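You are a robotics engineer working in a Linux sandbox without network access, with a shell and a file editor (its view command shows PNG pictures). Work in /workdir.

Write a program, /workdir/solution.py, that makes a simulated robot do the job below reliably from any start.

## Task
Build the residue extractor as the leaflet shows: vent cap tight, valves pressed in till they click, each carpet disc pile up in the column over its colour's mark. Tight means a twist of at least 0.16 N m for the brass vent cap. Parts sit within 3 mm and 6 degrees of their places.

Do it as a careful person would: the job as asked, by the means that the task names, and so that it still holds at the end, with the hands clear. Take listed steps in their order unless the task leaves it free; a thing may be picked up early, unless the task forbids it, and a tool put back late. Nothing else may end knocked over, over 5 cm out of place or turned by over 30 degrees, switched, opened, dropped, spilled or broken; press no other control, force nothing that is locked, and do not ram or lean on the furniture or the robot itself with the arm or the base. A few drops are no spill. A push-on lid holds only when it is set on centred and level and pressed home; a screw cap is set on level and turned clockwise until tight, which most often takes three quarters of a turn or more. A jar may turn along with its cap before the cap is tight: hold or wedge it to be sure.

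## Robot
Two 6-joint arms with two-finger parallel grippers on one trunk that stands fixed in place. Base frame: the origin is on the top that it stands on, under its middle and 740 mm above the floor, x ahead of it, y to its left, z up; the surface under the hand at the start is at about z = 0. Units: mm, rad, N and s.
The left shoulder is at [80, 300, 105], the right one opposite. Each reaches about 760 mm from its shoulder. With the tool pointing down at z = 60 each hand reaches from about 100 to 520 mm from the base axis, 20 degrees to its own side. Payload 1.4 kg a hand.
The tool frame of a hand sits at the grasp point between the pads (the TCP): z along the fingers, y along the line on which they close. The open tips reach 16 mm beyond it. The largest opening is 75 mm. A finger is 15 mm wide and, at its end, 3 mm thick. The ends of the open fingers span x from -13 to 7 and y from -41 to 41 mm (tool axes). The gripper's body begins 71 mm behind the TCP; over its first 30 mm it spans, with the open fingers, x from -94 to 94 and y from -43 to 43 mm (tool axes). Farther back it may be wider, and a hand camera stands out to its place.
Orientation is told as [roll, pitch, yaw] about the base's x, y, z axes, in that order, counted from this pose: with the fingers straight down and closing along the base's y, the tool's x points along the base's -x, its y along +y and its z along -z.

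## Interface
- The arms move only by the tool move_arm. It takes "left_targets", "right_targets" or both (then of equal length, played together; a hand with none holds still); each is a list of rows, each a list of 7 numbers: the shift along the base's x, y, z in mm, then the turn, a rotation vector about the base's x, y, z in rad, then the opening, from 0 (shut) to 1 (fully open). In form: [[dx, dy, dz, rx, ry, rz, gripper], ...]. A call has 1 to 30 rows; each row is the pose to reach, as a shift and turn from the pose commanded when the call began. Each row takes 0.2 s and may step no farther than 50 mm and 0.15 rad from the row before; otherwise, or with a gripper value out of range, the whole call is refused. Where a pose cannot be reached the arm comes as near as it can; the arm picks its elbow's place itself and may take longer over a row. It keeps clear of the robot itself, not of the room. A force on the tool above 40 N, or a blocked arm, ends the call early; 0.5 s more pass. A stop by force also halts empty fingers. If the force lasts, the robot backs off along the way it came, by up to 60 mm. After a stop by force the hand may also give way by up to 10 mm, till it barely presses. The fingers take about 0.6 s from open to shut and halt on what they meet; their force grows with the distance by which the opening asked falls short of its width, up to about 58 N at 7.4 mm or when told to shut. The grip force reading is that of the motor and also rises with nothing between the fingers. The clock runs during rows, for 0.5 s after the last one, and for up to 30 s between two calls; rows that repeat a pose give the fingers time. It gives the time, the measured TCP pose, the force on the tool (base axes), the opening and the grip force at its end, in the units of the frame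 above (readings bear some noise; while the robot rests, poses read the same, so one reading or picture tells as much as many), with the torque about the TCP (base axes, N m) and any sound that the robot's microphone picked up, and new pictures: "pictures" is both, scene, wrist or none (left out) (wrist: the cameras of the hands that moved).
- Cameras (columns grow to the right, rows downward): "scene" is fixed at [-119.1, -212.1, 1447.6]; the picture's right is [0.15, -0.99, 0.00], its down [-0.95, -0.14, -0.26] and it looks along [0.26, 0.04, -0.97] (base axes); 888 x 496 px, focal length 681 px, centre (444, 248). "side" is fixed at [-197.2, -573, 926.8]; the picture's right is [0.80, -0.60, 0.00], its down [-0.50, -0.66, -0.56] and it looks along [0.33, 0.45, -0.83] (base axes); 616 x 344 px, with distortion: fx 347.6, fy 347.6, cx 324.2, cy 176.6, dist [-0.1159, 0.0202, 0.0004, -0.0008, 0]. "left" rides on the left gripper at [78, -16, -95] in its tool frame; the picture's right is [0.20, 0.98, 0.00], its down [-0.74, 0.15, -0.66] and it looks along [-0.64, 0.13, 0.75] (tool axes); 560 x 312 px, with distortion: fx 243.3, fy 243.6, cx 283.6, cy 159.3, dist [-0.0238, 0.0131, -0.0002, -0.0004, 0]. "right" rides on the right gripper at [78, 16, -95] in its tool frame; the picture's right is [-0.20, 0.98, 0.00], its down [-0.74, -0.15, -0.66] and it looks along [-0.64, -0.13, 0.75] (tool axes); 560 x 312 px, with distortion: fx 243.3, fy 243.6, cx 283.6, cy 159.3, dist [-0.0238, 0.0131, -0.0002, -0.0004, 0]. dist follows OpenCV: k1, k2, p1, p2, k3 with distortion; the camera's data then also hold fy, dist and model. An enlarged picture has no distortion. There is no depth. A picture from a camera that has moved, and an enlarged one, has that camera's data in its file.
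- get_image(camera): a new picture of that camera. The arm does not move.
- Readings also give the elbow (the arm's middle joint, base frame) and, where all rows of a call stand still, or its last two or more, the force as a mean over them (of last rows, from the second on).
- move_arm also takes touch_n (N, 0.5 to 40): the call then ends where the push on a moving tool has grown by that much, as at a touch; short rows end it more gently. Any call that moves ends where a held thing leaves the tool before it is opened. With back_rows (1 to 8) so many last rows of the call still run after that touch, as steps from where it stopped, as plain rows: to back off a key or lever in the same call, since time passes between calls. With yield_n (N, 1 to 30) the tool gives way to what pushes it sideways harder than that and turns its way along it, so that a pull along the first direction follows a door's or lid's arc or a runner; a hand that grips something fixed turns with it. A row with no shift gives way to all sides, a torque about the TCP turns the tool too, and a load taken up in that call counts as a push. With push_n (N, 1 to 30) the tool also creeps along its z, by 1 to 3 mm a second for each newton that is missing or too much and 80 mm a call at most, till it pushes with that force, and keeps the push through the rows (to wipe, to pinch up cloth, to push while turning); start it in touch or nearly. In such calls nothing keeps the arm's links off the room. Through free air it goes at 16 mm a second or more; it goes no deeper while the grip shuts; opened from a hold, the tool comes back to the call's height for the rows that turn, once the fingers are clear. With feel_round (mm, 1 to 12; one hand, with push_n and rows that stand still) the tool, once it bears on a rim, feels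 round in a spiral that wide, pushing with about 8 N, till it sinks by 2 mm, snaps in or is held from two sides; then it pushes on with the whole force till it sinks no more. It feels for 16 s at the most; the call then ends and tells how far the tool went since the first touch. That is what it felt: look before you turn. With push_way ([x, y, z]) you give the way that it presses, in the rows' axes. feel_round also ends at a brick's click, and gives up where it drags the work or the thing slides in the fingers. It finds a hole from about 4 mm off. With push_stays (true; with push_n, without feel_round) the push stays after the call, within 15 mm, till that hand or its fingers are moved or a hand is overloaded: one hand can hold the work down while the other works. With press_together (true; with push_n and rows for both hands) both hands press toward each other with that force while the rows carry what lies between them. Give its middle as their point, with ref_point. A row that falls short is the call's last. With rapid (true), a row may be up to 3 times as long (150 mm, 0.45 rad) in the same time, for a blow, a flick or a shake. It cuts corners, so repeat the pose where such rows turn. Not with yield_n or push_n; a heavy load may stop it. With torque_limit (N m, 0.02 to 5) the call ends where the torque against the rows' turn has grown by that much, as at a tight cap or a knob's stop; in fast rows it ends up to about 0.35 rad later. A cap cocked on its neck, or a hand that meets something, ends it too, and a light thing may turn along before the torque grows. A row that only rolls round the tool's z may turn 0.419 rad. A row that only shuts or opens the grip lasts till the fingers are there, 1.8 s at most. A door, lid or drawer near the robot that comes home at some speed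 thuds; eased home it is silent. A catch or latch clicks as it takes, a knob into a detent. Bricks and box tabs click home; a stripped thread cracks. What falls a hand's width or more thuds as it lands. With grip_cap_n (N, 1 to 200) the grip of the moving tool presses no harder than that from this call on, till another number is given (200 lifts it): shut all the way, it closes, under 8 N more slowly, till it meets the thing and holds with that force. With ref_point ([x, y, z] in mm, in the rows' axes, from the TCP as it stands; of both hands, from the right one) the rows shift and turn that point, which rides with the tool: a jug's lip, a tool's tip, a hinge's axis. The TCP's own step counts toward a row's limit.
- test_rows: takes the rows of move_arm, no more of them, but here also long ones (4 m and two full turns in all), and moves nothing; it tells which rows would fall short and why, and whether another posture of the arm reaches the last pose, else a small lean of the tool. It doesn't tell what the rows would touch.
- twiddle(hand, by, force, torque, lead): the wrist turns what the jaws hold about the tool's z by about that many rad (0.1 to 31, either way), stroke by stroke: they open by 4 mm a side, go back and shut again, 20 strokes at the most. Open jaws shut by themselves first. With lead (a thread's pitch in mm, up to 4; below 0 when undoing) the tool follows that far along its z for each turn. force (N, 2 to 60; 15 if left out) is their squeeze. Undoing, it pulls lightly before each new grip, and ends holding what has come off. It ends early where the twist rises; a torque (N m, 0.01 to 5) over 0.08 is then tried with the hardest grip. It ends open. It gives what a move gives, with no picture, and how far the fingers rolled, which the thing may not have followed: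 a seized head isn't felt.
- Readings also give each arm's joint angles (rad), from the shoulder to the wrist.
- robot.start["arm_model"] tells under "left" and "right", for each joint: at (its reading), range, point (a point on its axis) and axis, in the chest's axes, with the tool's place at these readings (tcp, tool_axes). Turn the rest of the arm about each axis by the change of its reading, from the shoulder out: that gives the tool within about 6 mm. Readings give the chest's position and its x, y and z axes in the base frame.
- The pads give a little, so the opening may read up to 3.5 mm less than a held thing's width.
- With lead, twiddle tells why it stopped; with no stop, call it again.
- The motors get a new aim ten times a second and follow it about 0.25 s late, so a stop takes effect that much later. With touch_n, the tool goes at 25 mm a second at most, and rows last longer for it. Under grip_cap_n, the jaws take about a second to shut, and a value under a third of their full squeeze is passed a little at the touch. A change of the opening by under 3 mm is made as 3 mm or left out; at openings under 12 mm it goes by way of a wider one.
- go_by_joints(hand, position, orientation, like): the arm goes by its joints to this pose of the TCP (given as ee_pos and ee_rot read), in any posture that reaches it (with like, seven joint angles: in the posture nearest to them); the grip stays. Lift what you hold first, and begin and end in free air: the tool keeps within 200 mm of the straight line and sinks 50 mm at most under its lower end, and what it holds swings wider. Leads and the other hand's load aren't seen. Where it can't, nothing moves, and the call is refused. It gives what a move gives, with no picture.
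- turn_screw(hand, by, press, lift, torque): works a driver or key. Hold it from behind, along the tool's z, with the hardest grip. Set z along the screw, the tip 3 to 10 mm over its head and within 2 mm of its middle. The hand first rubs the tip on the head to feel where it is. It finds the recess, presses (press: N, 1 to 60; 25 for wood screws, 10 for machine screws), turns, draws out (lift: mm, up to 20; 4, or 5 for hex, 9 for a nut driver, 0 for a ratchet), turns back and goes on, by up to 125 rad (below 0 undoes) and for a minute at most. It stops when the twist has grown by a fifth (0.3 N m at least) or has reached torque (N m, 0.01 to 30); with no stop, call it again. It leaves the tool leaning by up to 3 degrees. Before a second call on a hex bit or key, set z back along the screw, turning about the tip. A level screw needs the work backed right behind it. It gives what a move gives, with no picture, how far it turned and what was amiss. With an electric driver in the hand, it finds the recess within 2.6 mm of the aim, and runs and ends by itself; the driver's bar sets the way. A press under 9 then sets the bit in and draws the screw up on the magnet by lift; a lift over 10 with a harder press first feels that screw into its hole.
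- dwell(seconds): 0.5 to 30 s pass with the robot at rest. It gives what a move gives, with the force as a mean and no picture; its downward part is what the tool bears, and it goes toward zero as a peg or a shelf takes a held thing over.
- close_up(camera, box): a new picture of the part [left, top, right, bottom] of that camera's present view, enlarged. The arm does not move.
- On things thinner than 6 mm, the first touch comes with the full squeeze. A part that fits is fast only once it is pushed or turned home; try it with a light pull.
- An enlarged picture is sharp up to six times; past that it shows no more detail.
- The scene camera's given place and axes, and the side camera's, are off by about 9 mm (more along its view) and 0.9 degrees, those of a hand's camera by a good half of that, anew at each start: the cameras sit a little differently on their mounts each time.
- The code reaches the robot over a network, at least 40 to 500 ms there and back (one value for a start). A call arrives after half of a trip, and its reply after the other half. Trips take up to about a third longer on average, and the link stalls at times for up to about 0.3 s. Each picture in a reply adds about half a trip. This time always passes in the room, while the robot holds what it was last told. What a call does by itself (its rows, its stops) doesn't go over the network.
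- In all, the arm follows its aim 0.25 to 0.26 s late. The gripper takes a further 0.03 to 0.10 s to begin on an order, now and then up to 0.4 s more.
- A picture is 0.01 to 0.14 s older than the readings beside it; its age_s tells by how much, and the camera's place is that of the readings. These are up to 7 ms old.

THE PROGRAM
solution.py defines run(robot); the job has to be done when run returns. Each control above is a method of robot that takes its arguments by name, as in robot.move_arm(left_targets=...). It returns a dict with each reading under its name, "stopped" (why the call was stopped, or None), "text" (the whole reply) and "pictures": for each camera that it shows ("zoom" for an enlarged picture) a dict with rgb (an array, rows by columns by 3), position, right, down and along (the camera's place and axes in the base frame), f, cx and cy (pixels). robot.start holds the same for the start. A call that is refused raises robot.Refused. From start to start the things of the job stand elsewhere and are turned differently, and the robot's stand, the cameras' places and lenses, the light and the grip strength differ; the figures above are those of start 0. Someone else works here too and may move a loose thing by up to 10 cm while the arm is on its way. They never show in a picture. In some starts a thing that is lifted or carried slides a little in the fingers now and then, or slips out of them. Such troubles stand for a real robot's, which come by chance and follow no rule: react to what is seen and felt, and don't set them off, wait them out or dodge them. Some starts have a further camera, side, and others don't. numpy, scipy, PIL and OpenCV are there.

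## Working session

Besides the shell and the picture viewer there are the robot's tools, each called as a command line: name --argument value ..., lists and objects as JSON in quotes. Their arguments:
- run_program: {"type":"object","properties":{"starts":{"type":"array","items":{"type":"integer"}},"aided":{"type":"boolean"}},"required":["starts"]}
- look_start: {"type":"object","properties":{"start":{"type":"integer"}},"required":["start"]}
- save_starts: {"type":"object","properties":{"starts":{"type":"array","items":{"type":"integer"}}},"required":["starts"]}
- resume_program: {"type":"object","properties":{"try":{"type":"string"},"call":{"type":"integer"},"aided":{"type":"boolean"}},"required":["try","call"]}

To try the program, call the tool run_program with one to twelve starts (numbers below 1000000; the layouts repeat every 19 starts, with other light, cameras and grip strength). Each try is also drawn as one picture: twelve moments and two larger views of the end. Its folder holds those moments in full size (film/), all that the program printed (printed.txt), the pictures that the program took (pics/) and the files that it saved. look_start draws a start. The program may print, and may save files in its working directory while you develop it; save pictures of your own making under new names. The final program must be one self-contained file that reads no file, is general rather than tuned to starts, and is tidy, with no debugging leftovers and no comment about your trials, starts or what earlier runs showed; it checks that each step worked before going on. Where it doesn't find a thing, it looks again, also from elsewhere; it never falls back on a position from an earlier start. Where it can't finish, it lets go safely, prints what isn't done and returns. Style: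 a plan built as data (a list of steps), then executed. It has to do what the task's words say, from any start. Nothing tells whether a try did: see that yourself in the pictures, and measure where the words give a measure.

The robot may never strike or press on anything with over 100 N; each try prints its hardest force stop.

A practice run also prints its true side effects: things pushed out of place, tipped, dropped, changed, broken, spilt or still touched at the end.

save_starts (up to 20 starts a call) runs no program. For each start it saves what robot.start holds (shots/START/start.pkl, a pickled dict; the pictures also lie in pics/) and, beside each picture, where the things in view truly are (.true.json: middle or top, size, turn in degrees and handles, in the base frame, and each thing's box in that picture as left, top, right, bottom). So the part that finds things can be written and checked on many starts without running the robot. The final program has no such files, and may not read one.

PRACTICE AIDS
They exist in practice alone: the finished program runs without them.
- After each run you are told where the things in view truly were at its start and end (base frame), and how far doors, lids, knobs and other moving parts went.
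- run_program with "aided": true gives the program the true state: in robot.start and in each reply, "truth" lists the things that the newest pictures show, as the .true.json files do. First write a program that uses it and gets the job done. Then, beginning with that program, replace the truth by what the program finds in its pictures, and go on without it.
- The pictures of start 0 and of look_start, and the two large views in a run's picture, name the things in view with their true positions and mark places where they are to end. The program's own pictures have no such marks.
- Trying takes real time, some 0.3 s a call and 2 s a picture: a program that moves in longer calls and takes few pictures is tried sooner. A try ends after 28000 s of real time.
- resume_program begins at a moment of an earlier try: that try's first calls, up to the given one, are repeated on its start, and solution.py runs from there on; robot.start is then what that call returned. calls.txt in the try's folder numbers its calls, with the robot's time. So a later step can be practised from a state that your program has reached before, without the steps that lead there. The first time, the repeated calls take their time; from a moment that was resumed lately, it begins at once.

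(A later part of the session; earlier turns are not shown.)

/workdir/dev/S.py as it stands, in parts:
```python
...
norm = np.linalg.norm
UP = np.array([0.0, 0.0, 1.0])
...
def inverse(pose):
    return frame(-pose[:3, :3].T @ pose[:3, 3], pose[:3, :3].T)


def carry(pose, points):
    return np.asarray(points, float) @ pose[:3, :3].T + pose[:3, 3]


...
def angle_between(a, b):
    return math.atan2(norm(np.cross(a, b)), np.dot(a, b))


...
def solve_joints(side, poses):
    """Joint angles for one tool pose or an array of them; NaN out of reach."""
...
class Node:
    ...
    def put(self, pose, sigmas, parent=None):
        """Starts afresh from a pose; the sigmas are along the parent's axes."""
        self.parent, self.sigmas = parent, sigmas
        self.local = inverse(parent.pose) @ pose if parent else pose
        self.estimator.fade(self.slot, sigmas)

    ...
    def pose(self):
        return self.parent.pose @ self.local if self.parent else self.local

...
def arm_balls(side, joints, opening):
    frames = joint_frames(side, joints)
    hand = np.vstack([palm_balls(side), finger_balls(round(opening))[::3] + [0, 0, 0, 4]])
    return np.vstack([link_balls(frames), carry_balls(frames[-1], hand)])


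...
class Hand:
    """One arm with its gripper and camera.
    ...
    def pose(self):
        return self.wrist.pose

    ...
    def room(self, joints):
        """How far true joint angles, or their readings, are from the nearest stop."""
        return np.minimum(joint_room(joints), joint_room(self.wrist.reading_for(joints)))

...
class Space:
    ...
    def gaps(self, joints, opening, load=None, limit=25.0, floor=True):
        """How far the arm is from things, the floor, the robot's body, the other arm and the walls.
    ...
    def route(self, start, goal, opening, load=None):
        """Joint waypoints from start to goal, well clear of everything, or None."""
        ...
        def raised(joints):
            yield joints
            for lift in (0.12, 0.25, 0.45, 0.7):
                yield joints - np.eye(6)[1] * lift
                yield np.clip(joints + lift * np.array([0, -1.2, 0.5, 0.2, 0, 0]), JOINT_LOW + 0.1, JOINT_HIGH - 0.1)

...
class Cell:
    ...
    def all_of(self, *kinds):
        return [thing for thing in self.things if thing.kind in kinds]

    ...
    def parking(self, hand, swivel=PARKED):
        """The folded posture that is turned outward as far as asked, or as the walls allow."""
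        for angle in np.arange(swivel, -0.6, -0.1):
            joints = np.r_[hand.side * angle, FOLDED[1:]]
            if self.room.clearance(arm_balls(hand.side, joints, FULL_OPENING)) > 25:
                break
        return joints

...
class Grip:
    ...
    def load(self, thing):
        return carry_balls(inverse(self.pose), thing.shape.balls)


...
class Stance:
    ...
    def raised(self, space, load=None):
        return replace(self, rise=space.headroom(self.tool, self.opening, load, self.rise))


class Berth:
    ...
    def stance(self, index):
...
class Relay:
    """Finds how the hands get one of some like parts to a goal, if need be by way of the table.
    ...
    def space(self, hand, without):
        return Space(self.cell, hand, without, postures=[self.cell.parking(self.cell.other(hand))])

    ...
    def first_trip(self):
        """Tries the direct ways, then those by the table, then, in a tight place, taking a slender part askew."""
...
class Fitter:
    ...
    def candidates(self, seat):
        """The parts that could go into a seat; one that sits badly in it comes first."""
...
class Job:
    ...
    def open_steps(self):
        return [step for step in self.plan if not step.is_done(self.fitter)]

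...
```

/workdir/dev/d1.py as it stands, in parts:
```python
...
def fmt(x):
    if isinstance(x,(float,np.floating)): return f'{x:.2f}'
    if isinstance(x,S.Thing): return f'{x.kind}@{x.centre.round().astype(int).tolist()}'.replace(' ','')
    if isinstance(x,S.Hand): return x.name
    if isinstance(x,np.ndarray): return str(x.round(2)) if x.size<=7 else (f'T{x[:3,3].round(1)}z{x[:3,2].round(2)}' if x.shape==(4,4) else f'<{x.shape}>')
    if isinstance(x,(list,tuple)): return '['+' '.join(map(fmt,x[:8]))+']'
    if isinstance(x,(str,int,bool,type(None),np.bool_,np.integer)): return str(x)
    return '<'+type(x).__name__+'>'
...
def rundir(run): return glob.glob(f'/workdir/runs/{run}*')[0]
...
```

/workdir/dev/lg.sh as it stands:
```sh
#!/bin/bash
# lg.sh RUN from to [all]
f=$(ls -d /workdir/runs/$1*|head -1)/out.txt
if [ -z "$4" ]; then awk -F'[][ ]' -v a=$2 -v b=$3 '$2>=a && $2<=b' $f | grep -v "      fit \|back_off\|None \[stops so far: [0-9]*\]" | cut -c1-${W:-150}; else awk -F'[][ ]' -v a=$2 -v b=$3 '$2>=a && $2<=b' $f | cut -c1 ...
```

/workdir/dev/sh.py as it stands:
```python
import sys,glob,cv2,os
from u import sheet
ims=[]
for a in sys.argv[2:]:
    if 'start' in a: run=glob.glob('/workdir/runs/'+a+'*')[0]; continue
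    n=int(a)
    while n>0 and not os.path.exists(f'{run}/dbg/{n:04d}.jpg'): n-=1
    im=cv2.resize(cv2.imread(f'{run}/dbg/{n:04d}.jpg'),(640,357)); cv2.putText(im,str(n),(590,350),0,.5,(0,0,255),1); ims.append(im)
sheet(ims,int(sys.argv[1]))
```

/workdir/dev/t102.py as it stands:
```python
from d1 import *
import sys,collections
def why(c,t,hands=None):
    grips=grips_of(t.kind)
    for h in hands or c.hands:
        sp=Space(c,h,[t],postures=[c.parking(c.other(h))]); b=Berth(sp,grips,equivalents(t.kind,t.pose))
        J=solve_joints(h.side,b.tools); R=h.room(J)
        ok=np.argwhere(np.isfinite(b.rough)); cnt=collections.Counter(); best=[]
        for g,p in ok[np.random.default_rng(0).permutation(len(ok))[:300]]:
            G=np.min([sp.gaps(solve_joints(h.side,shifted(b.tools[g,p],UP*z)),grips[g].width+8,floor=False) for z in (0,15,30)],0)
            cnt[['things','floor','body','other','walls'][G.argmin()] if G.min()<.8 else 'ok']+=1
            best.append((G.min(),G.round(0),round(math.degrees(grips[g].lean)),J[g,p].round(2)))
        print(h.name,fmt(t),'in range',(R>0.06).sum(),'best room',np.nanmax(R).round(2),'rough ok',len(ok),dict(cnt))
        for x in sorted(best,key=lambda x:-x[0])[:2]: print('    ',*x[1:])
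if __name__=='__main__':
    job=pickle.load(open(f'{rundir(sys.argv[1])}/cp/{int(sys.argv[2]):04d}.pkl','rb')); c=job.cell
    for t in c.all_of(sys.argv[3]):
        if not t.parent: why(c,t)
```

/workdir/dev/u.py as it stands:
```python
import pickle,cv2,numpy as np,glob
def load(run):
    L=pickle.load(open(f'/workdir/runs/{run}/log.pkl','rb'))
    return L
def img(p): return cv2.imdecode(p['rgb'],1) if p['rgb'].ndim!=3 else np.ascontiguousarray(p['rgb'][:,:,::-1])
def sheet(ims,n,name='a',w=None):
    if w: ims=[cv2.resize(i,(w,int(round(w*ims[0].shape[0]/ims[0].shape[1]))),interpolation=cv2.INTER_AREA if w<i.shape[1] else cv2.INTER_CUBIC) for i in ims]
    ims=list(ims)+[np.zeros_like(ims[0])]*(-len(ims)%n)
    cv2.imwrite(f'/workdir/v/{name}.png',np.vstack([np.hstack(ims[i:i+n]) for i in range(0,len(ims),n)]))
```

View /workdir/v/a.png

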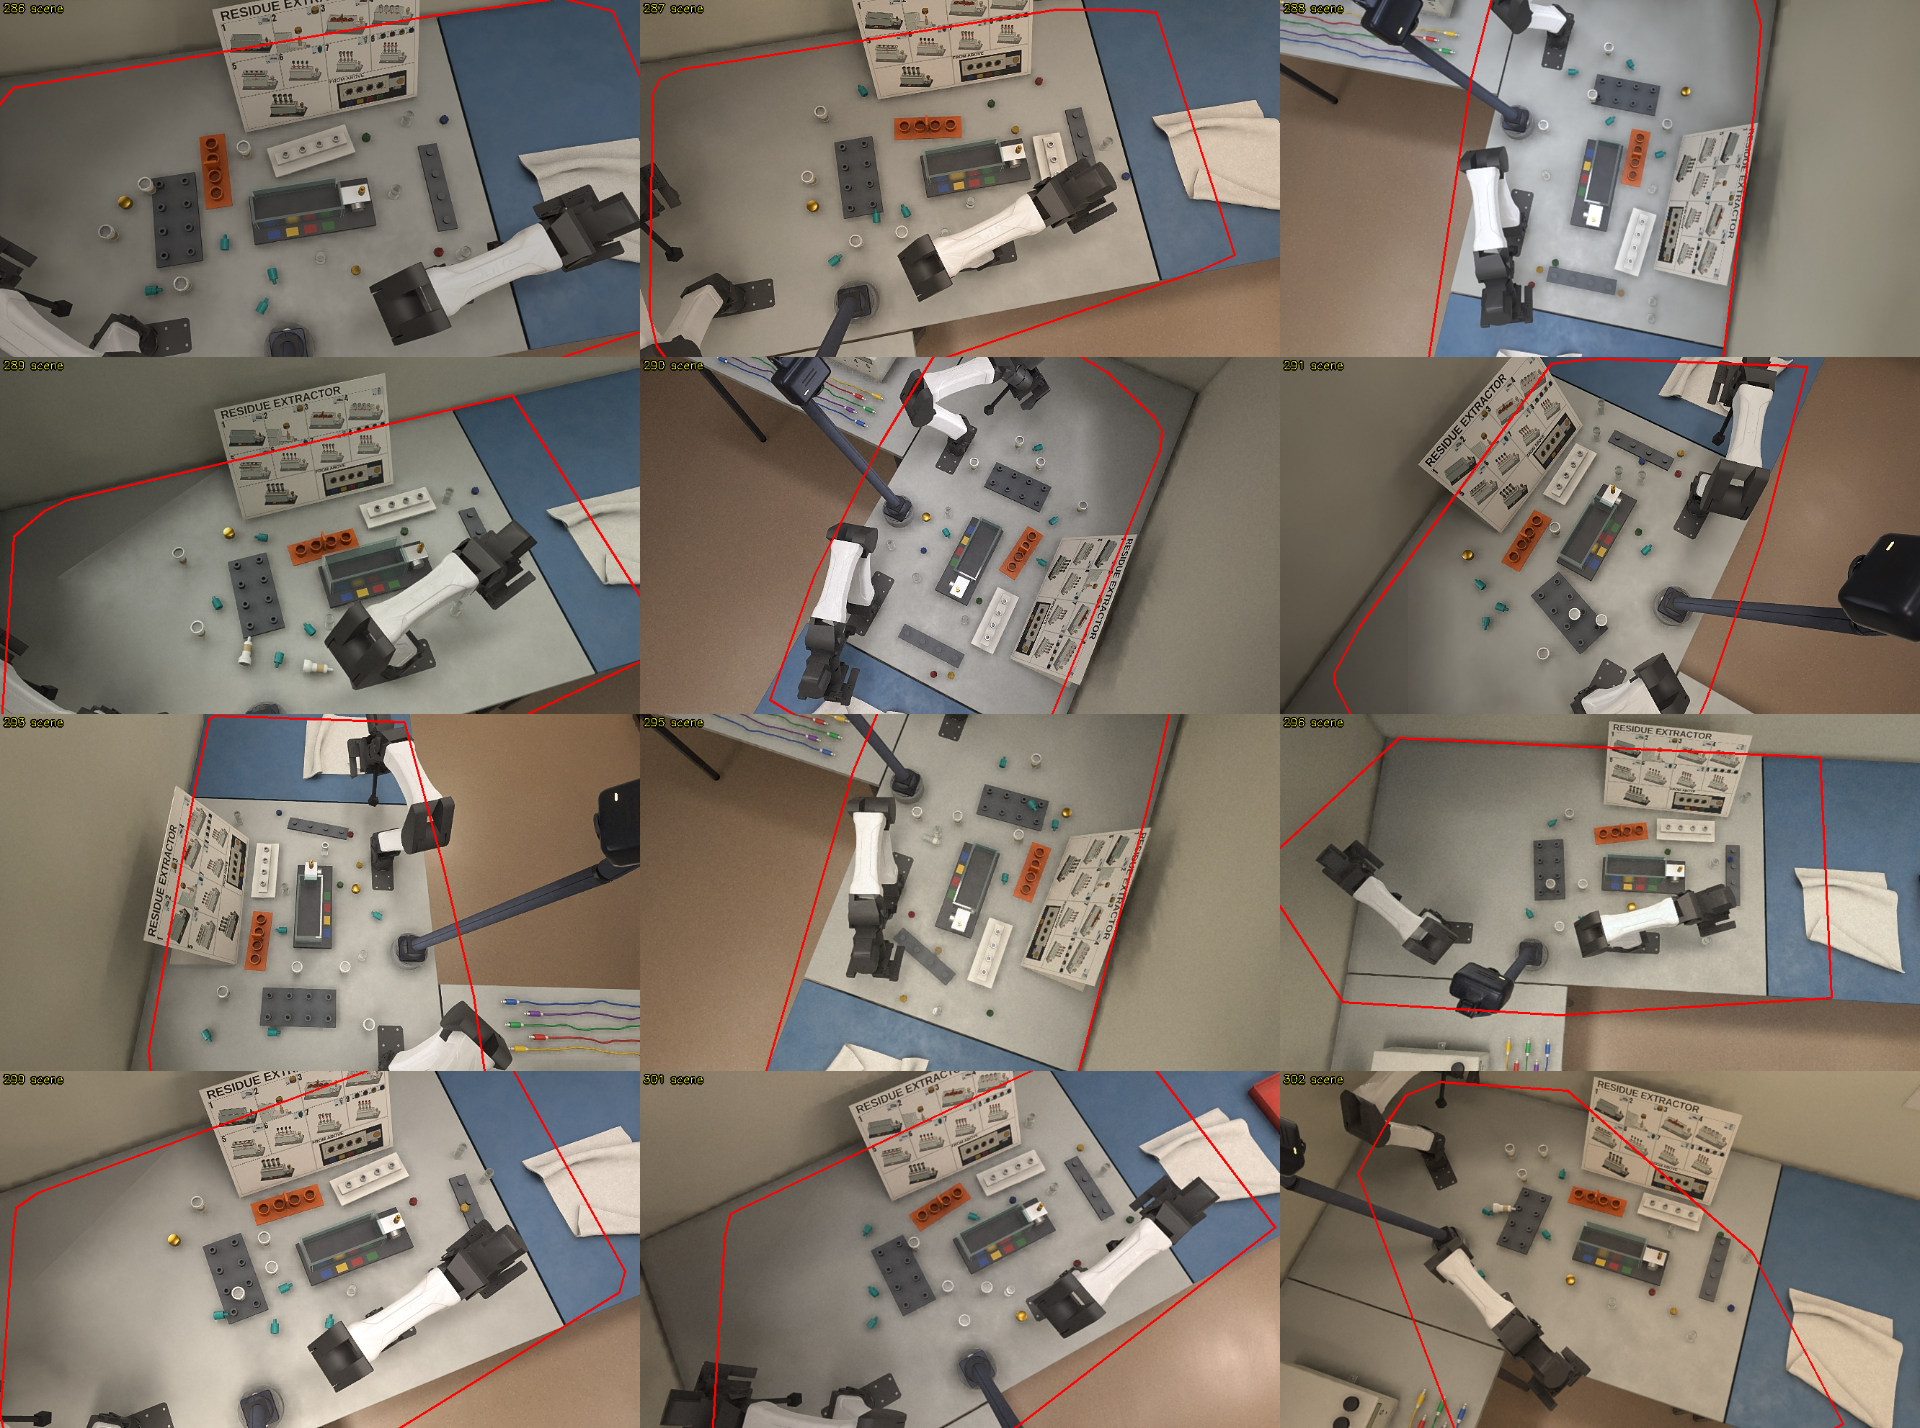

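```bash
cd /workdir/dev; cat > t136.py <<'EOF'
from d1 import *
d=rundir('032_start302'); last=None
for f in sorted(glob.glob(d+'/snap/*.pkl')):
    c,name,k=pickle.load(open(f,'rb')); H=c.room.corners; s=H.sum(1)/2**.5; i=s.argmax()
    if last is None or abs(s[i]-last)>2: print(f[-8:-4],name,H[i].round(),s[i].round()); last=s[i]
L=c.all_of('leaflet')[0]; print(L.pose.round(2), carry(L.pose,[(153,0,264),(165,0,0)]).sum(1)/2**.5)
print(c.room.corners.round())
q=np.array([-0.134,0.246,0.876,1.351,-(1.593-np.pi/2),1.819]); B=arm_balls(1,q,75); print((B[:,:2].sum(1)/2**.5+B[:,3]).max())
for run in sorted(glob.glob('/workdir/runs/03[02]*')):
    J=pickle.load(open(sorted(glob.glob(run+'/cp/*.pkl'))[-1],'rb')); c=J.cell; L=c.all_of('leaflet')[0]; H=c.room.corners
    x=carry(inverse(L.pose),np.c_[H,0*H[:,0]]); print(run[-3:],int(run[-3:])%19,x[:,0].max().round(),L.pose[:2,3].round(),np.degrees(math.atan2(L.pose[1,0],L.pose[0,0])).round())
EOF
python t136.py
```

```text
0007 scene [540. 240.] 552.0
0080 left [540. 360.] 636.0
0101 left [560. 360.] 651.0
[[  0.71  -0.71   0.01 606.94]
 [  0.71   0.71   0.   -89.74]
 [ -0.01   0.     1.     1.64]
 [  0.     0.     0.     1.  ]] [707.33 531.29]
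[[ 740. -940.]
 [ 794. -434.]
 [ 792. -421.]
 [ 560.  360.]
 [ 180.  600.]
 [  60.  600.]
 [ -40.  520.]
 [-180.  380.]
 [-180. -500.]
 [ 640. -940.]]
604.4769197594593
266 0 235.0 [517. -78.] -1.0
269 3 288.0 [ 496. -159.] -3.0
270 4 206.0 [ 515. -272.] -0.0
273 7 229.0 [513.   3.] 0.0
276 10 295.0 [ 498. -194.] -4.0
278 12 264.0 [499. -40.] -1.0
279 13 305.0 [503.  27.] -4.0
280 14 238.0 [ 505. -328.] -0.0
281 15 207.0 [ 529. -126.] 1.0
282 16 207.0 [ 518. -209.] -0.0
283 17 184.0 [607. -88.] 45.0
284 18 275.0 [ 513. -163.] -4.0
286 1 248.0 [ 507. -170.] 4.0
287 2 191.0 [ 509. -336.] -0.0
288 3 288.0 [ 496. -159.] -3.0
289 4 238.0 [ 514. -272.] -1.0
290 5 199.0 [517. -49.] 1.0
291 6 224.0 [ 508. -175.] -5.0
293 8 224.0 [ 492. -155.] 2.0
295 10 291.0 [ 497. -194.] -4.0
296 11 285.0 [ 496. -420.] -5.0
299 14 244.0 [ 505. -326.] -1.0
301 16 215.0 [ 517. -210.] -1.0
302 17 285.0 [607. -90.] 45.0
```

```bash
cd /workdir/dev; cat > t137.py <<'EOF'
from d1 import *
import sys
from t102 import why
S.Hand.objection=lambda h,p,o:0.
J=pickle.load(open(f'{rundir("032_start289")}/cp/1710.pkl','rb')); c=J.cell; F=J.fitter
st=J.open_steps()[0]; t=F.candidates(st.seat)[0]; print(fmt(t),[fmt(o) for o in c.things if norm(o.centre-t.centre)<200],[h.joints for h in c.hands])
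R=Relay(c,[t],partial(F.berth_at,st.seat)); b=R.takes[1][0]; h=c.hands[1]
for i,g in enumerate(R.grips):
    s=b.stance(i)
    if s.cost<math.inf:
        q=solve_joints(h.side,s.tool); s2=s.raised(b.space,g.load(t)); qa=solve_joints(h.side,s2.above)
        print(i,round(math.degrees(g.lean)),g.point[2],round(s.cost,2),q.round(2),b.space.gaps(q,s.opening).round(1)[:3],s2.rise,b.space.gaps(qa,s.opening).round(1)[:3],s.opening, round(R.puts[1][0].stance(i).cost,1), R.space(h,()).route(h.joints,qa,s.opening) is not None, R.space(h,()).route(c.parking(h),qa,s.opening) is not None, b.space.route(qa,c.parking(h),g.width,g.load(t)) is not None)
tr=R.first_trip(); print(tr and (math.degrees(tr.grip.lean),tr.take.cost,tr.put.cost,tr.final))
EOF
python t137.py; W=170 ./lg.sh 032_start289 2440 2460 | tail; grep -B12 -A12 "no free path" ../runs/032_start289/out.txt | grep -v "   fit" | cut -c1-170
```

```text
disc@[130,-387,6] ['foot@[55,-301,4]', 'lid@[280,-315,101]', 'base@[266,-346,44]', 'rack@[278,-316,47]', 'cap@[277,-456,90]', 'vial@[278,-336,47]', 'vial@[279,-296,47]', 'disc@[130,-387,6]', 'vial@[277,-375,47]', 'valve@[280,-376,127]'] [array([-1.02,  0.25,  1.02,  1.16,  0.25,  1.2 ]), array([ 0.19, -0.25,  1.57,  1.45, -0.02, -0.06])]
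28 32 10 3.23 [-1.12  0.24  2.25  1.2  -0.1   0.16] [12.   5.   3.1] 30.0 [25.  25.  -5.4] 35.5 inf True True True
29 32 10 3.89 [-1.12  0.24  2.26  1.19 -0.1   0.16] [11.5  3.8  2.6] 30.0 [25.  25.  -6.8] 35.5 inf True True True
30 24 10 0.64 [-0.97  0.11  2.31  1.15 -0.03  0.07] [7.8 5.7 9. ] 30.0 [20.7 25.   2.6] 35.5 inf True True True
31 24 10 0.98 [-0.97  0.11  2.32  1.14 -0.03  0.07] [6.3 4.3 7.6] 30.0 [20.3 25.   1. ] 35.5 inf True True True
32 16 10 1.97 [-0.96 -0.05  2.39  1.09 -0.02  0.08] [ 6.   6.4 -2.3] 30.0 [13.4 25.   2.1] 35.5 inf True True True
33 16 10 2.55 [-0.96 -0.05  2.4   1.08 -0.02  0.08] [ 4.7  4.7 -3.9] 30.0 [11.7 25.   0.7] 35.5 inf True True True
34 8 10 3.76 [-1.05 -0.23  2.48  1.03 -0.03  0.26] [ 5.9  7.1 -5.8] 40.0 [15.5 25.  -5.3] 35.5 inf True True True
35 8 10 4.23 [-1.05 -0.23  2.49  1.03 -0.03  0.26] [ 5.4  5.2 -7.4] 40.0 [13.6 25.  -6.6] 35.5 inf True True True
36 0 10 1.49 [-0.66 -0.45  2.58  1.02 -0.   -0.65] [5.7 7.8 1.4] 50.0 [15.  25.   2.8] 35.5 inf True True True
37 0 10 1.78 [-0.66 -0.45  2.59  1.01 -0.   -0.66] [5.9 5.8 1.2] 50.0 [13.  25.   1.9] 35.5 inf True True True
102 32 7 3.2 [-1.12  0.25  2.26  1.19 -0.1   0.16] [9.9 2.  4.8] 30.0 [25.  25.  -5.3] 35.5 inf True True True
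103 32 7 3.82 [-1.12  0.25  2.27  1.18 -0.1   0.16] [9.4 0.8 4.3] 30.0 [25.  25.  -6.7] 35.5 inf True True True
104 24 7 0.67 [-0.97  0.12  2.32  1.13 -0.03  0.07] [4.8 2.7 8.5] 30.0 [18.6 25.   2.6] 35.5 inf True True True
105 24 7 1.2 [-0.97  0.11  2.33  1.13 -0.03  0.07] [3.3 1.3 7.1] 30.0 [18.2 25.   1.1] 35.5 inf True True True
106 16 7 2.38 [-0.96 -0.04  2.4   1.07 -0.02  0.08] [ 6.   3.4 -3.5] 40.0 [20.4 25.   2.7] 35.5 inf True True True
107 16 7 2.99 [-0.96 -0.04  2.41  1.06 -0.02  0.08] [ 4.7  1.7 -5. ] 40.0 [18.7 25.   1.1] 35.5 inf True True True
108 8 7 3.77 [-1.05 -0.23  2.49  1.02 -0.03  0.26] [ 5.9  4.1 -6.7] 40.0 [12.5 25.  -5.9] 35.5 inf True True True
110 0 7 1.53 [-0.66 -0.44  2.59  1.   -0.   -0.65] [5.7 4.8 2.3] 50.0 [12.  25.   2.7] 35.5 inf False True True
111 0 7 1.79 [-0.66 -0.44  2.6   1.   -0.   -0.66] [5.8 2.8 2.2] 60.0 [20.  25.   2.5] 35.5 inf True True True
150 36 11.5 4.24 [-1.12  0.29  2.22  1.25 -0.11  0.15] [ 9.9  8.1 -1.2] 30.0 [25.  25.  -7.3] 35.5 inf True True True
151 28 11.5 1.38 [-0.97  0.16  2.28  1.2  -0.03  0.07] [5.5 9.9 5.2] 30.0 [18.5 25.  -0.2] 35.5 inf True True True
152 20 11.5 1.57 [-0.97  0.01  2.36  1.13 -0.03  0.08] [11.4 10.1  1.6] 30.0 [20.3 25.  -1.1] 35.5 inf True True True
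154 4 11.5 1.67 [-0.62 -0.4   2.55  1.05  0.04 -0.62] [ 4.9 10.2  1.5] 50.0 [17.3 25.   1.9] 35.5 inf False True True
155 4 11.5 1.44 [-0.69 -0.51  2.59  1.02 -0.05 -0.69] [ 6.2 10.3  0.9] 50.0 [11.7 25.   5.1] 35.5 inf True True True
None
[2450 3672s]   clearing_trip [disc@[129,-387,6]]
[2450 3672s]   doubt [ 129.48 -386.83    5.99] 40
[2450 3672s]   TROUBLE no way was found to bring a disc to its place
[2450 3672s] ===== put the yellow disc into its column cpu 476.00
[2450 3672s]   recover 0
[2455 3777s] cpu 476.10 wall 6704.85
[509 1068s]     placing vial aside 0.19 lean 0.18 depth 21.47 seen [vial rack]
[509 1068s]   verify <Seat> vial@[280,-334,48] [right left] -> True
[509 1068s] ===== put vial 4 into the rack cpu 158.81
[568 1068s]   PICK right vial@[132,-296,28] final lean 8 h 45 cost 2.47 0.61
[572 1128s]   recheck right vial@[132,-296,28]
[573 1128s]   confirm right vial@[132,-296,28] 0.48
[586 1149s]     steer [ 4.9  1.  -0.9] [ 0.1 -1.7 -0.1] -> [ 4.   0.7 -1.6] in 8
[596 1165s]     steer [ 4.   0.7 -1.6] [-0.1 -1.   0.1] -> [ 3.9  0.8 -1.7] in 8
[606 1181s]     steer [ 3.9  0.8 -1.7] [-0.2 -0.8  0.3] -> [ 3.8  0.7 -1.6] in 8
[607 1184s]     pinch 20.80 of 22 F 16.80
[608 1186s]   insert right <Seat> <Stance>
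[608 1186s]   TROUBLE no free path for the right arm
[608 1186s] ===== put vial 4 into the rack cpu 171.07
[608 1186s]   recover 0
[609 1188s]   back_off left
[611 1190s]   back_off right
[611 1190s]   set_aside right
[611 1190s]   set_down right <Stance>
[619 1210s]   confirm right vial@[277,-162,28] 0.48
[623 1220s]   PICK right vial@[276,-163,28] final lean 16 h 45 cost 0.00 0.80
```

```bash
cd /workdir/dev; W=170 ./lg.sh 032_start296 512 720 | grep -v "face\|inspect" | head -60;  W=170 ./lg.sh 032_start296 1029 1118 | grep -v "face\|inspect" | tail -22
```

```text
[512 950s]     placing vial aside 0.03 lean 0.81 depth 21.65 seen [rack vial]
[512 950s]   verify <Seat> vial@[279,-374,47] [right left] -> True
[512 950s] ===== put the lid on cpu 114.97
[512 950s]   PICK right lid@[429,-482,20] final lean 0 h 22.50 cost 0.08 0.26
[517 970s]   recheck right lid@[429,-482,20]
[518 970s]   confirm right lid@[429,-482,20] 0.48
[524 979s]     steer [-1.6 -0.  -4.5] [ 0.5  0.6 -0. ] -> [-0.1 -0.  -0.1] in 3
[525 980s]     pinch 27.80 of 27.60 F 51.10
[526 982s]   insert right <Seat> <Stance>
[528 986s]   ! move_arm stopped in row 7 (right hand): the held thing left the tool; the commanded pose is now the measured one [heard: thud stopped in row 7 (right hand)
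[528 986s]   TROUBLE the right arm was stopped: stopped in row 7 (right hand): the held thing left the tool; the commanded pose is now the measured one
[528 986s] ===== put the lid on cpu 116.53
[528 986s]   recover 0
[531 990s]   write_off right
[531 990s]   forget lid@[358,-430,20]
[531 990s]   doubt [ 357.66 -430.23   20.5 ] 80
[534 996s]   complete
[534 996s]   sweep scene
[535 996s]       NOFIT scene foot m 0.79/0.91 n 23 sur 1 0.4px [-0.6  0.3  1.   0.   0.   0. ]
[535 996s]   visit [ 354.64 -423.81    5.95] [[ 89.73  23.01 164.52]]
[538 1004s]   confirm right disc@[355,-424,6]
[539 1004s]   sweep right <(3156,)>
[540 1004s]   visit [ 357.66 -430.23   20.5 ] [[-61.23 103.76 231.19]]
[543 1013s]   sweep right <(3156,)>
[544 1013s]     sightings lid0.37@[388,-452]
[544 1013s]   visit [ 388.08 -452.07   23.69] []
[547 1020s]   sweep right <(3156,)>
[548 1020s]   visit [420. -80.  15.] []
[551 1028s]   sweep right <(3156,)>
[552 1028s]   visit [ 380. -320.   15.] []
[555 1035s]   sweep right <(3156,)>
[556 1035s]   visit [ 300. -540.   15.] []
[559 1044s]   sweep right <(3156,)>
[560 1044s]   visit [  40. -340.   15.] []
[562 1052s]   visit [ 460. -380.   15.] []
[565 1057s]   sweep right <(3156,)>
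[566 1057s]   visit [420. -80.  15.] [[-116.4   -40.95  234.35]]
[569 1065s]   sweep right <(3156,)>
[570 1065s]   visit [ 440. -540.   15.] []
[573 1074s]   sweep right <(3156,)>
[574 1074s]   visit [ 0. 60. 15.] []
[579 1089s]   sweep left <(3156,)>
[580 1089s]   visit [ 340. -280.   15.] []
[585 1106s]   sweep right <(3156,)>
[586 1106s]   visit [ 280. -520.   15.] [[-24.22 120.46 233.03]]
[589 1114s]       NOFIT right rack m 0.39/0.45 n 142 sur 1 1.3px [-0.2 -0.3 -0.3  0.   0.   0.2]
[589 1114s]   sweep right <(3156,)>
[590 1114s]   visit [  40. -340.   15.] [[0. 0. 1.]]
[592 1124s]   visit [ 580. -200.   15.] []
[595 1130s]   sweep right <(3156,)>
[596 1130s]     sightings lid0.35@[391,-452]
[596 1130s]   visit [ 391.43 -451.74   23.24] [[-93.51  74.94 230.57]]
[599 1137s]   sweep right <(3156,)>
[600 1137s]   visit [  60. -480.   15.] []
[603 1146s]   sweep right <(3156,)>
[604 1146s]   visit [ 420. -200.   15.] []
[607 1154s]   sweep right <(3156,)>
[608 1154s]   visit [ 460. -380.   15.] [[-95.56  76.76 232.18]]
[611 1164s]   sweep right <(3156,)>
[612 1164s]   visit [420. -80.  15.] [[-116.4   -40.95  234.35] [-93.43  75.94 225.08]]
[1062 2219s]   visit [   0. -600.   15.] []
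[1065 2230s]   sweep right <(3156,)>
[1066 2230s]   visit [500. 140.  15.] []
[1071 2242s]   sweep left <(3156,)>
[1072 2242s]   visit [ 180. -780.   15.] []
[1077 2256s]   sweep right <(3156,)>
[1078 2256s]   visit [240.  60.  15.] []
[1083 2270s]   sweep left <(3156,)>
[1084 2270s]   visit [100. 260.  15.] []
[1089 2287s]   sweep right <(3156,)>
[1090 2287s]   visit [  80. -680.   15.] []
[1094 2303s]   sweep right <(3156,)>
[1095 2303s]   visit [  0. 180.  15.] []
[1100 2319s]   sweep right <(3156,)>
[1101 2319s]   visit [440. 240.  15.] []
[1106 2334s]   sweep left <(3156,)>
[1107 2334s]   visit [ 280. -520.   15.] []
[1112 2346s]   sweep right <(3156,)>
[1113 2346s]     sightings lid0.44@[388,-455]
[1113 2346s]   visit [ 390.59 -456.15   20.52] [[-173.22   40.36  226.06] [-93.49  75.61 229.98]]
[1116 2356s]   PICK right lid@[383,-456,21] final lean 8 h 22.50 cost 0.08 0.97
[1118 2361s]   recheck right lid@[383,-456,21]
```

```bash
cd /workdir/dev; cat > t138.py <<'EOF'
from d1 import *
import sys,collections
S.Hand.objection=lambda h,p,o:0.
J=pickle.load(open(f'{rundir("032_start289")}/cp/1710.pkl','rb')); c=J.cell; F=J.fitter
st=J.open_steps()[0]; t=F.candidates(st.seat)[0]
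for o in c.things: print(fmt(o),np.degrees(angle_between(o.pose[:3,2],UP)).round(1),bool(o.parent),end='; ')
R=Relay(c,[t],partial(F.berth_at,st.seat)); b=R.puts[1][0]; h=c.hands[1]
print()
for i in (30,31,104,151,28):
    out=[]
    for p in np.argsort(b.rough[i])[:6]:
        q=solve_joints(h.side,b.tools[i,p]); out.append((round(b.rough[i,p],1),b.space.gaps(q,R.grips[i].width+5,floor=False).round(1).tolist()))
    print(i,out)
print([(round(math.degrees(g.lean)),g.point[2],round(b.stance(i).cost,1)) for i,g in enumerate(R.grips) if b.stance(i).cost<math.inf])
EOF
python t138.py;  W=170 ./lg.sh 032_start289 1102 1164 | grep -v "face\|inspect" | tail -22;  W=170 ./lg.sh 032_start289 1616 1712 | grep -v "face\|inspect" | tail -42
```

```text
foot@[63,301,2] 0.0 False; foot@[55,-301,4] 0.2 False; leaflet@[591,-273,130] 0.3 False; lid@[280,-315,101] 0.5 True; base@[266,-346,44] 0.2 False; plate@[303,-44,11] 0.2 False; rack@[278,-316,47] 0.3 True; column@[282,-296,163] 1.8 True; valve@[281,-295,127] 1.8 True; cap@[277,-456,90] 1.7 True; column@[282,-255,165] 1.0 True; disc@[283,-255,194] 1.2 True; disc@[361,-456,6] 0.3 False; column@[282,-336,164] 1.1 True; valve@[281,-255,128] 0.6 True; valve@[280,-336,127] 1.3 True; strip@[274,-636,9] 0.1 False; disc@[218,-708,6] 0.2 False; vial@[278,-336,47] 0.5 True; vial@[279,-296,47] 0.7 True; disc@[130,-387,6] 0.4 False; vial@[279,-256,47] 1.1 True; vial@[277,-375,47] 0.9 True; valve@[280,-376,127] 2.0 True; column@[280,-377,164] 0.4 True; 
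30 [(np.float64(inf), [2.3, 25.0, 25.0, 25.0, 25.0]), (np.float64(inf), [2.3, 25.0, 25.0, 25.0, 25.0]), (np.float64(inf), [2.3, 25.0, 25.0, 25.0, 25.0]), (np.float64(inf), [2.3, 25.0, 25.0, 25.0, 25.0]), (np.float64(inf), [2.3, 25.0, 25.0, 25.0, 25.0]), (np.float64(inf), [2.3, 25.0, 25.0, 25.0, 25.0])]
31 [(np.float64(inf), [0.8, 25.0, 25.0, 25.0, 25.0]), (np.float64(inf), [0.8, 25.0, 25.0, 25.0, 25.0]), (np.float64(inf), [0.8, 25.0, 25.0, 25.0, 25.0]), (np.float64(inf), [0.8, 25.0, 25.0, 25.0, 25.0]), (np.float64(inf), [0.8, 25.0, 25.0, 25.0, 25.0]), (np.float64(inf), [0.8, 25.0, 25.0, 25.0, 25.0])]
104 [(np.float64(inf), [-0.7, 25.0, 25.0, 25.0, 25.0]), (np.float64(inf), [-0.7, 25.0, 25.0, 25.0, 25.0]), (np.float64(inf), [-0.7, 25.0, 25.0, 25.0, 25.0]), (np.float64(inf), [-0.7, 25.0, 25.0, 25.0, 25.0]), (np.float64(inf), [-0.7, 25.0, 25.0, 25.0, 25.0]), (np.float64(inf), [-0.7, 25.0, 25.0, 25.0, 25.0])]
151 [(np.float64(inf), [6.5, 25.0, 25.0, 25.0, 25.0]), (np.float64(inf), [6.5, 25.0, 25.0, 25.0, 25.0]), (np.float64(inf), [6.5, 25.0, 25.0, 25.0, 25.0]), (np.float64(inf), [6.5, 25.0, 25.0, 25.0, 25.0]), (np.float64(inf), [6.5, 25.0, 25.0, 25.0, 25.0]), (np.float64(inf), [6.5, 25.0, 25.0, 25.0, 25.0])]
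28 [(np.float64(inf), [1.7, 25.0, 25.0, 25.0, 25.0]), (np.float64(inf), [1.7, 25.0, 25.0, 25.0, 25.0]), (np.float64(inf), [1.7, 25.0, 25.0, 25.0, 25.0]), (np.float64(inf), [1.7, 25.0, 25.0, 25.0, 25.0]), (np.float64(inf), [1.7, 25.0, 25.0, 25.0, 25.0]), (np.float64(inf), [1.7, 25.0, 25.0, 25.0, 25.0])]
[(40, 10, np.float64(3.3)), (24, 10, np.float64(2.0)), (24, 10, np.float64(2.9)), (32, 10, np.float64(2.1)), (32, 10, np.float64(3.1)), (40, 10, np.float64(2.3)), (40, 10, np.float64(3.5)), (48, 10, np.float64(2.6)), (48, 10, np.float64(3.8)), (56, 10, np.float64(3.0)), (56, 10, np.float64(4.1)), (64, 10, np.float64(3.9)), (72, 10, np.float64(4.4)), (80, 10, np.float64(4.0)), (88, 10, np.float64(4.2)), (96, 10, np.float64(7.1)), (24, 7, np.float64(3.6)), (24, 7, np.float64(4.7)), (32, 7, np.float64(3.8)), (40, 7, np.float64(4.1)), (80, 7, np.float64(5.5)), (88, 7, np.float64(7.7)), (96, 7, np.float64(8.7)), (52, 11.5, np.float64(3.1)), (44, 11.5, np.float64(2.0)), (28, 11.5, np.float64(0.3)), (36, 11.5, np.float64(0.2)), (44, 11.5, np.float64(0.2)), (52, 11.5, np.float64(0.3))]
[1104 1938s]   recheck right valve@[194,-150,10]
[1105 1938s]   confirm right valve@[194,-150,10] 0.48
[1115 1954s]     steer [ 0.5  2.6 -3.2] [ 0.7 -0.3  0.1] -> [ 0.6  2.7 -2.7] in 7
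[1123 1966s]     steer [ 0.4  2.2 -2.6] [ 0.9 -0.3  0.2] -> [ 0.8  2.3 -2.8] in 7
[1124 1967s]     pinch 17.90 of 19 F 54.50
[1125 1969s]   insert right <Seat> <Stance>
[1134 1994s]       group 4 m 0.67 n 250 sur 1 [ 0.5  0.8  0.4 -0.   0.3  0.2]
[1134 1994s]   watchers [right left] [-0.47  0.78  0.4 ]
[1136 1994s]     placing valve aside 9.59 lean 1.74 depth -16.76 seen [valve lid]
[1141 2007s]     steer [ -6.8   7.8 -13.7] [ 0.3  0.7 -0. ] -> [ 0.1 -0.   1.1] in 5
[1143 2007s]     placing valve aside 1.09 lean 0.99 depth -1.90 seen [valve lid]
[1146 2014s]     steer [ 0.4 -0.3  1.1] [-1.9 -0.7  0. ] -> [0.2 0.3 0.6] in 3
[1148 2014s]     placing valve aside 0.83 lean 0.99 depth -2.03 seen [valve lid]
[1150 2019s]     steer [0.5 0.2 1. ] [-1.8 -1.   0. ] -> [-0.3 -0.1  1. ] in 2
[1152 2019s]     placing valve aside 0.59 lean 0.63 depth -1.42 seen [valve lid]
[1153 2024s]     dip 42.98 got 31.98 in 1
[1155 2024s]     placing valve aside 0.35 lean 1.86 depth 2.21 seen [valve lid]
[1160 2034s]   ! move_arm None [heard: snap]
[1162 2037s]     pushed [ 0.42 -1.78 -9.17] heard: snap
[1162 2037s]   enter right [right left] <Seat> -> True
[1164 2041s] ===== put column 1 into its valve cpu 237.96
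[1164 2041s]   PICK right column@[436,110,33] final lean 40 h 60.50 cost 0.00 0.00
[1621 2669s]   recheck right column@[169,5,12]
[1622 2669s]   confirm right column@[169,5,12] 0.48
[1628 2678s]     steer [-0.5  0.4 -1.7] [-0.4 -0.5  0.3] -> [-0.2  0.2  0.1] in 3
[1629 2681s]     pinch 28.30 of 28.80 F 16.80
[1630 2683s]   insert right <Seat> <Stance>
[1637 2704s]       group 4 m 0.66 n 248 sur 1 [ 1.4  0.8  0.4 -0.1  0.1  0.2]
[1637 2704s]   watchers [right left] [-0.47  0.79  0.4 ]
[1639 2704s]     placing column aside 1.33 lean 0.83 depth -44.14 seen [column valve lid]
[1641 2713s]     steer [ -1.5   2.4 -11.1] [-1.  -0.5 -0. ] -> [ 0.4  0.2 -0.4] in 1
[1643 2713s]       NOFIT left column m 0.35/0.56 n 213 sur 49 3.8px [ 0.3 -0.5  3.3  0.1 -1.1 -0.1]
[1643 2713s]     placing column aside 2.88 lean 1.54 depth -2.17 seen [valve column lid]
[1650 2726s]     steer [ 0.6 -1.6  0.8] [ 0.4 -0.8 -0. ] -> [-0.   1.   1.7] in 7
[1652 2726s]     placing column aside 1.22 lean 2.05 depth -2.11 seen [valve column lid]
[1653 2730s]     dip 50.43 got 40.71 in 1
[1655 2730s]     placing column aside 0.48 lean 0.73 depth 3.47 seen [valve column lid]
[1655 2730s]   enter right [right left] <Seat> -> True
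[1660 2739s]     placing column aside 0.99 lean 1.73 depth 13.77 seen [column valve lid]
[1660 2739s]   verify <Seat> column@[280,-377,164] [right left] -> True
[1660 2739s] ===== put the blue disc into its column cpu 331.75
[1660 2739s]   PICK right disc@[423,-685,6] final lean 24 h 10 cost 0.00 1.94
[1664 2756s]   recheck right disc@[423,-685,6]
[1665 2756s]   confirm right disc@[423,-685,6] 0.48
[1672 2767s]     steer [-0.2 -1.5 -6.8] [0.5 0.1 0.1] -> [-0.1 -0.1  0. ] in 4
[1673 2770s]     pinch 20.00 of 19.50 F 12.30
[1674 2772s]   insert right <Seat> <Stance>
[1681 2790s]       group 4 m 0.72 n 207 sur 3 [ 3.  -0.2  2.7 -0.2  0.   0.2]
[1681 2790s]   watchers [right left] [0.15 0.9  0.41]
[1683 2790s]     placing disc aside 1.27 lean 1.20 depth -12.27 seen [column disc]
[1687 2799s]     steer [-0.4  0.2 -9.3] [-0.9 -0.2 -0. ] -> [0.  0.3 0.3] in 3
[1689 2799s]     placing disc aside 2.35 lean 0.37 depth -1.96 seen [column disc]
[1695 2810s]     steer [ 0.8 -0.2  1. ] [-0.  -0.5 -0. ] -> [ 0.   0.2 -0.1] in 6
[1697 2810s]     placing disc aside 2.12 lean 0.69 depth -2.65 seen [column disc]
[1698 2813s]     steer [0.5 0.3 0.3] [ 0.4 -0.2 -0. ] -> [0.2 0.1 0.3] in 1
[1700 2813s]     placing disc aside 2.06 lean 0.80 depth -2.79 seen [column disc]
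[1701 2816s]     steer [0.5 0.2 0.2] [ 0.4 -0.1 -0. ] -> [ 0.1  0.1 -0.2] in 1
[1703 2816s]     placing disc aside 1.82 lean 0.92 depth -3.03 seen [column disc]
[1704 2821s]     dip 36.75 got 40.66 in 1
[1706 2821s]     placing disc aside 1.80 lean 1.31 depth 6.86 seen [column disc]
[1706 2821s]   enter right [right left] <Seat> -> True
[1710 2827s]     placing disc aside 0.41 lean 1.28 depth 9.71 seen [column disc]
[1710 2827s]   verify <Seat> disc@[283,-255,194] [right left] -> True
[1710 2827s] ===== put the yellow disc into its column cpu 335.23
```

```bash
cd /workdir/dev; python sh.py 3 032_start289 1160 1164 1659 1660 1709 1710 032_start296 535 544 596
```

```text
(no output)
```

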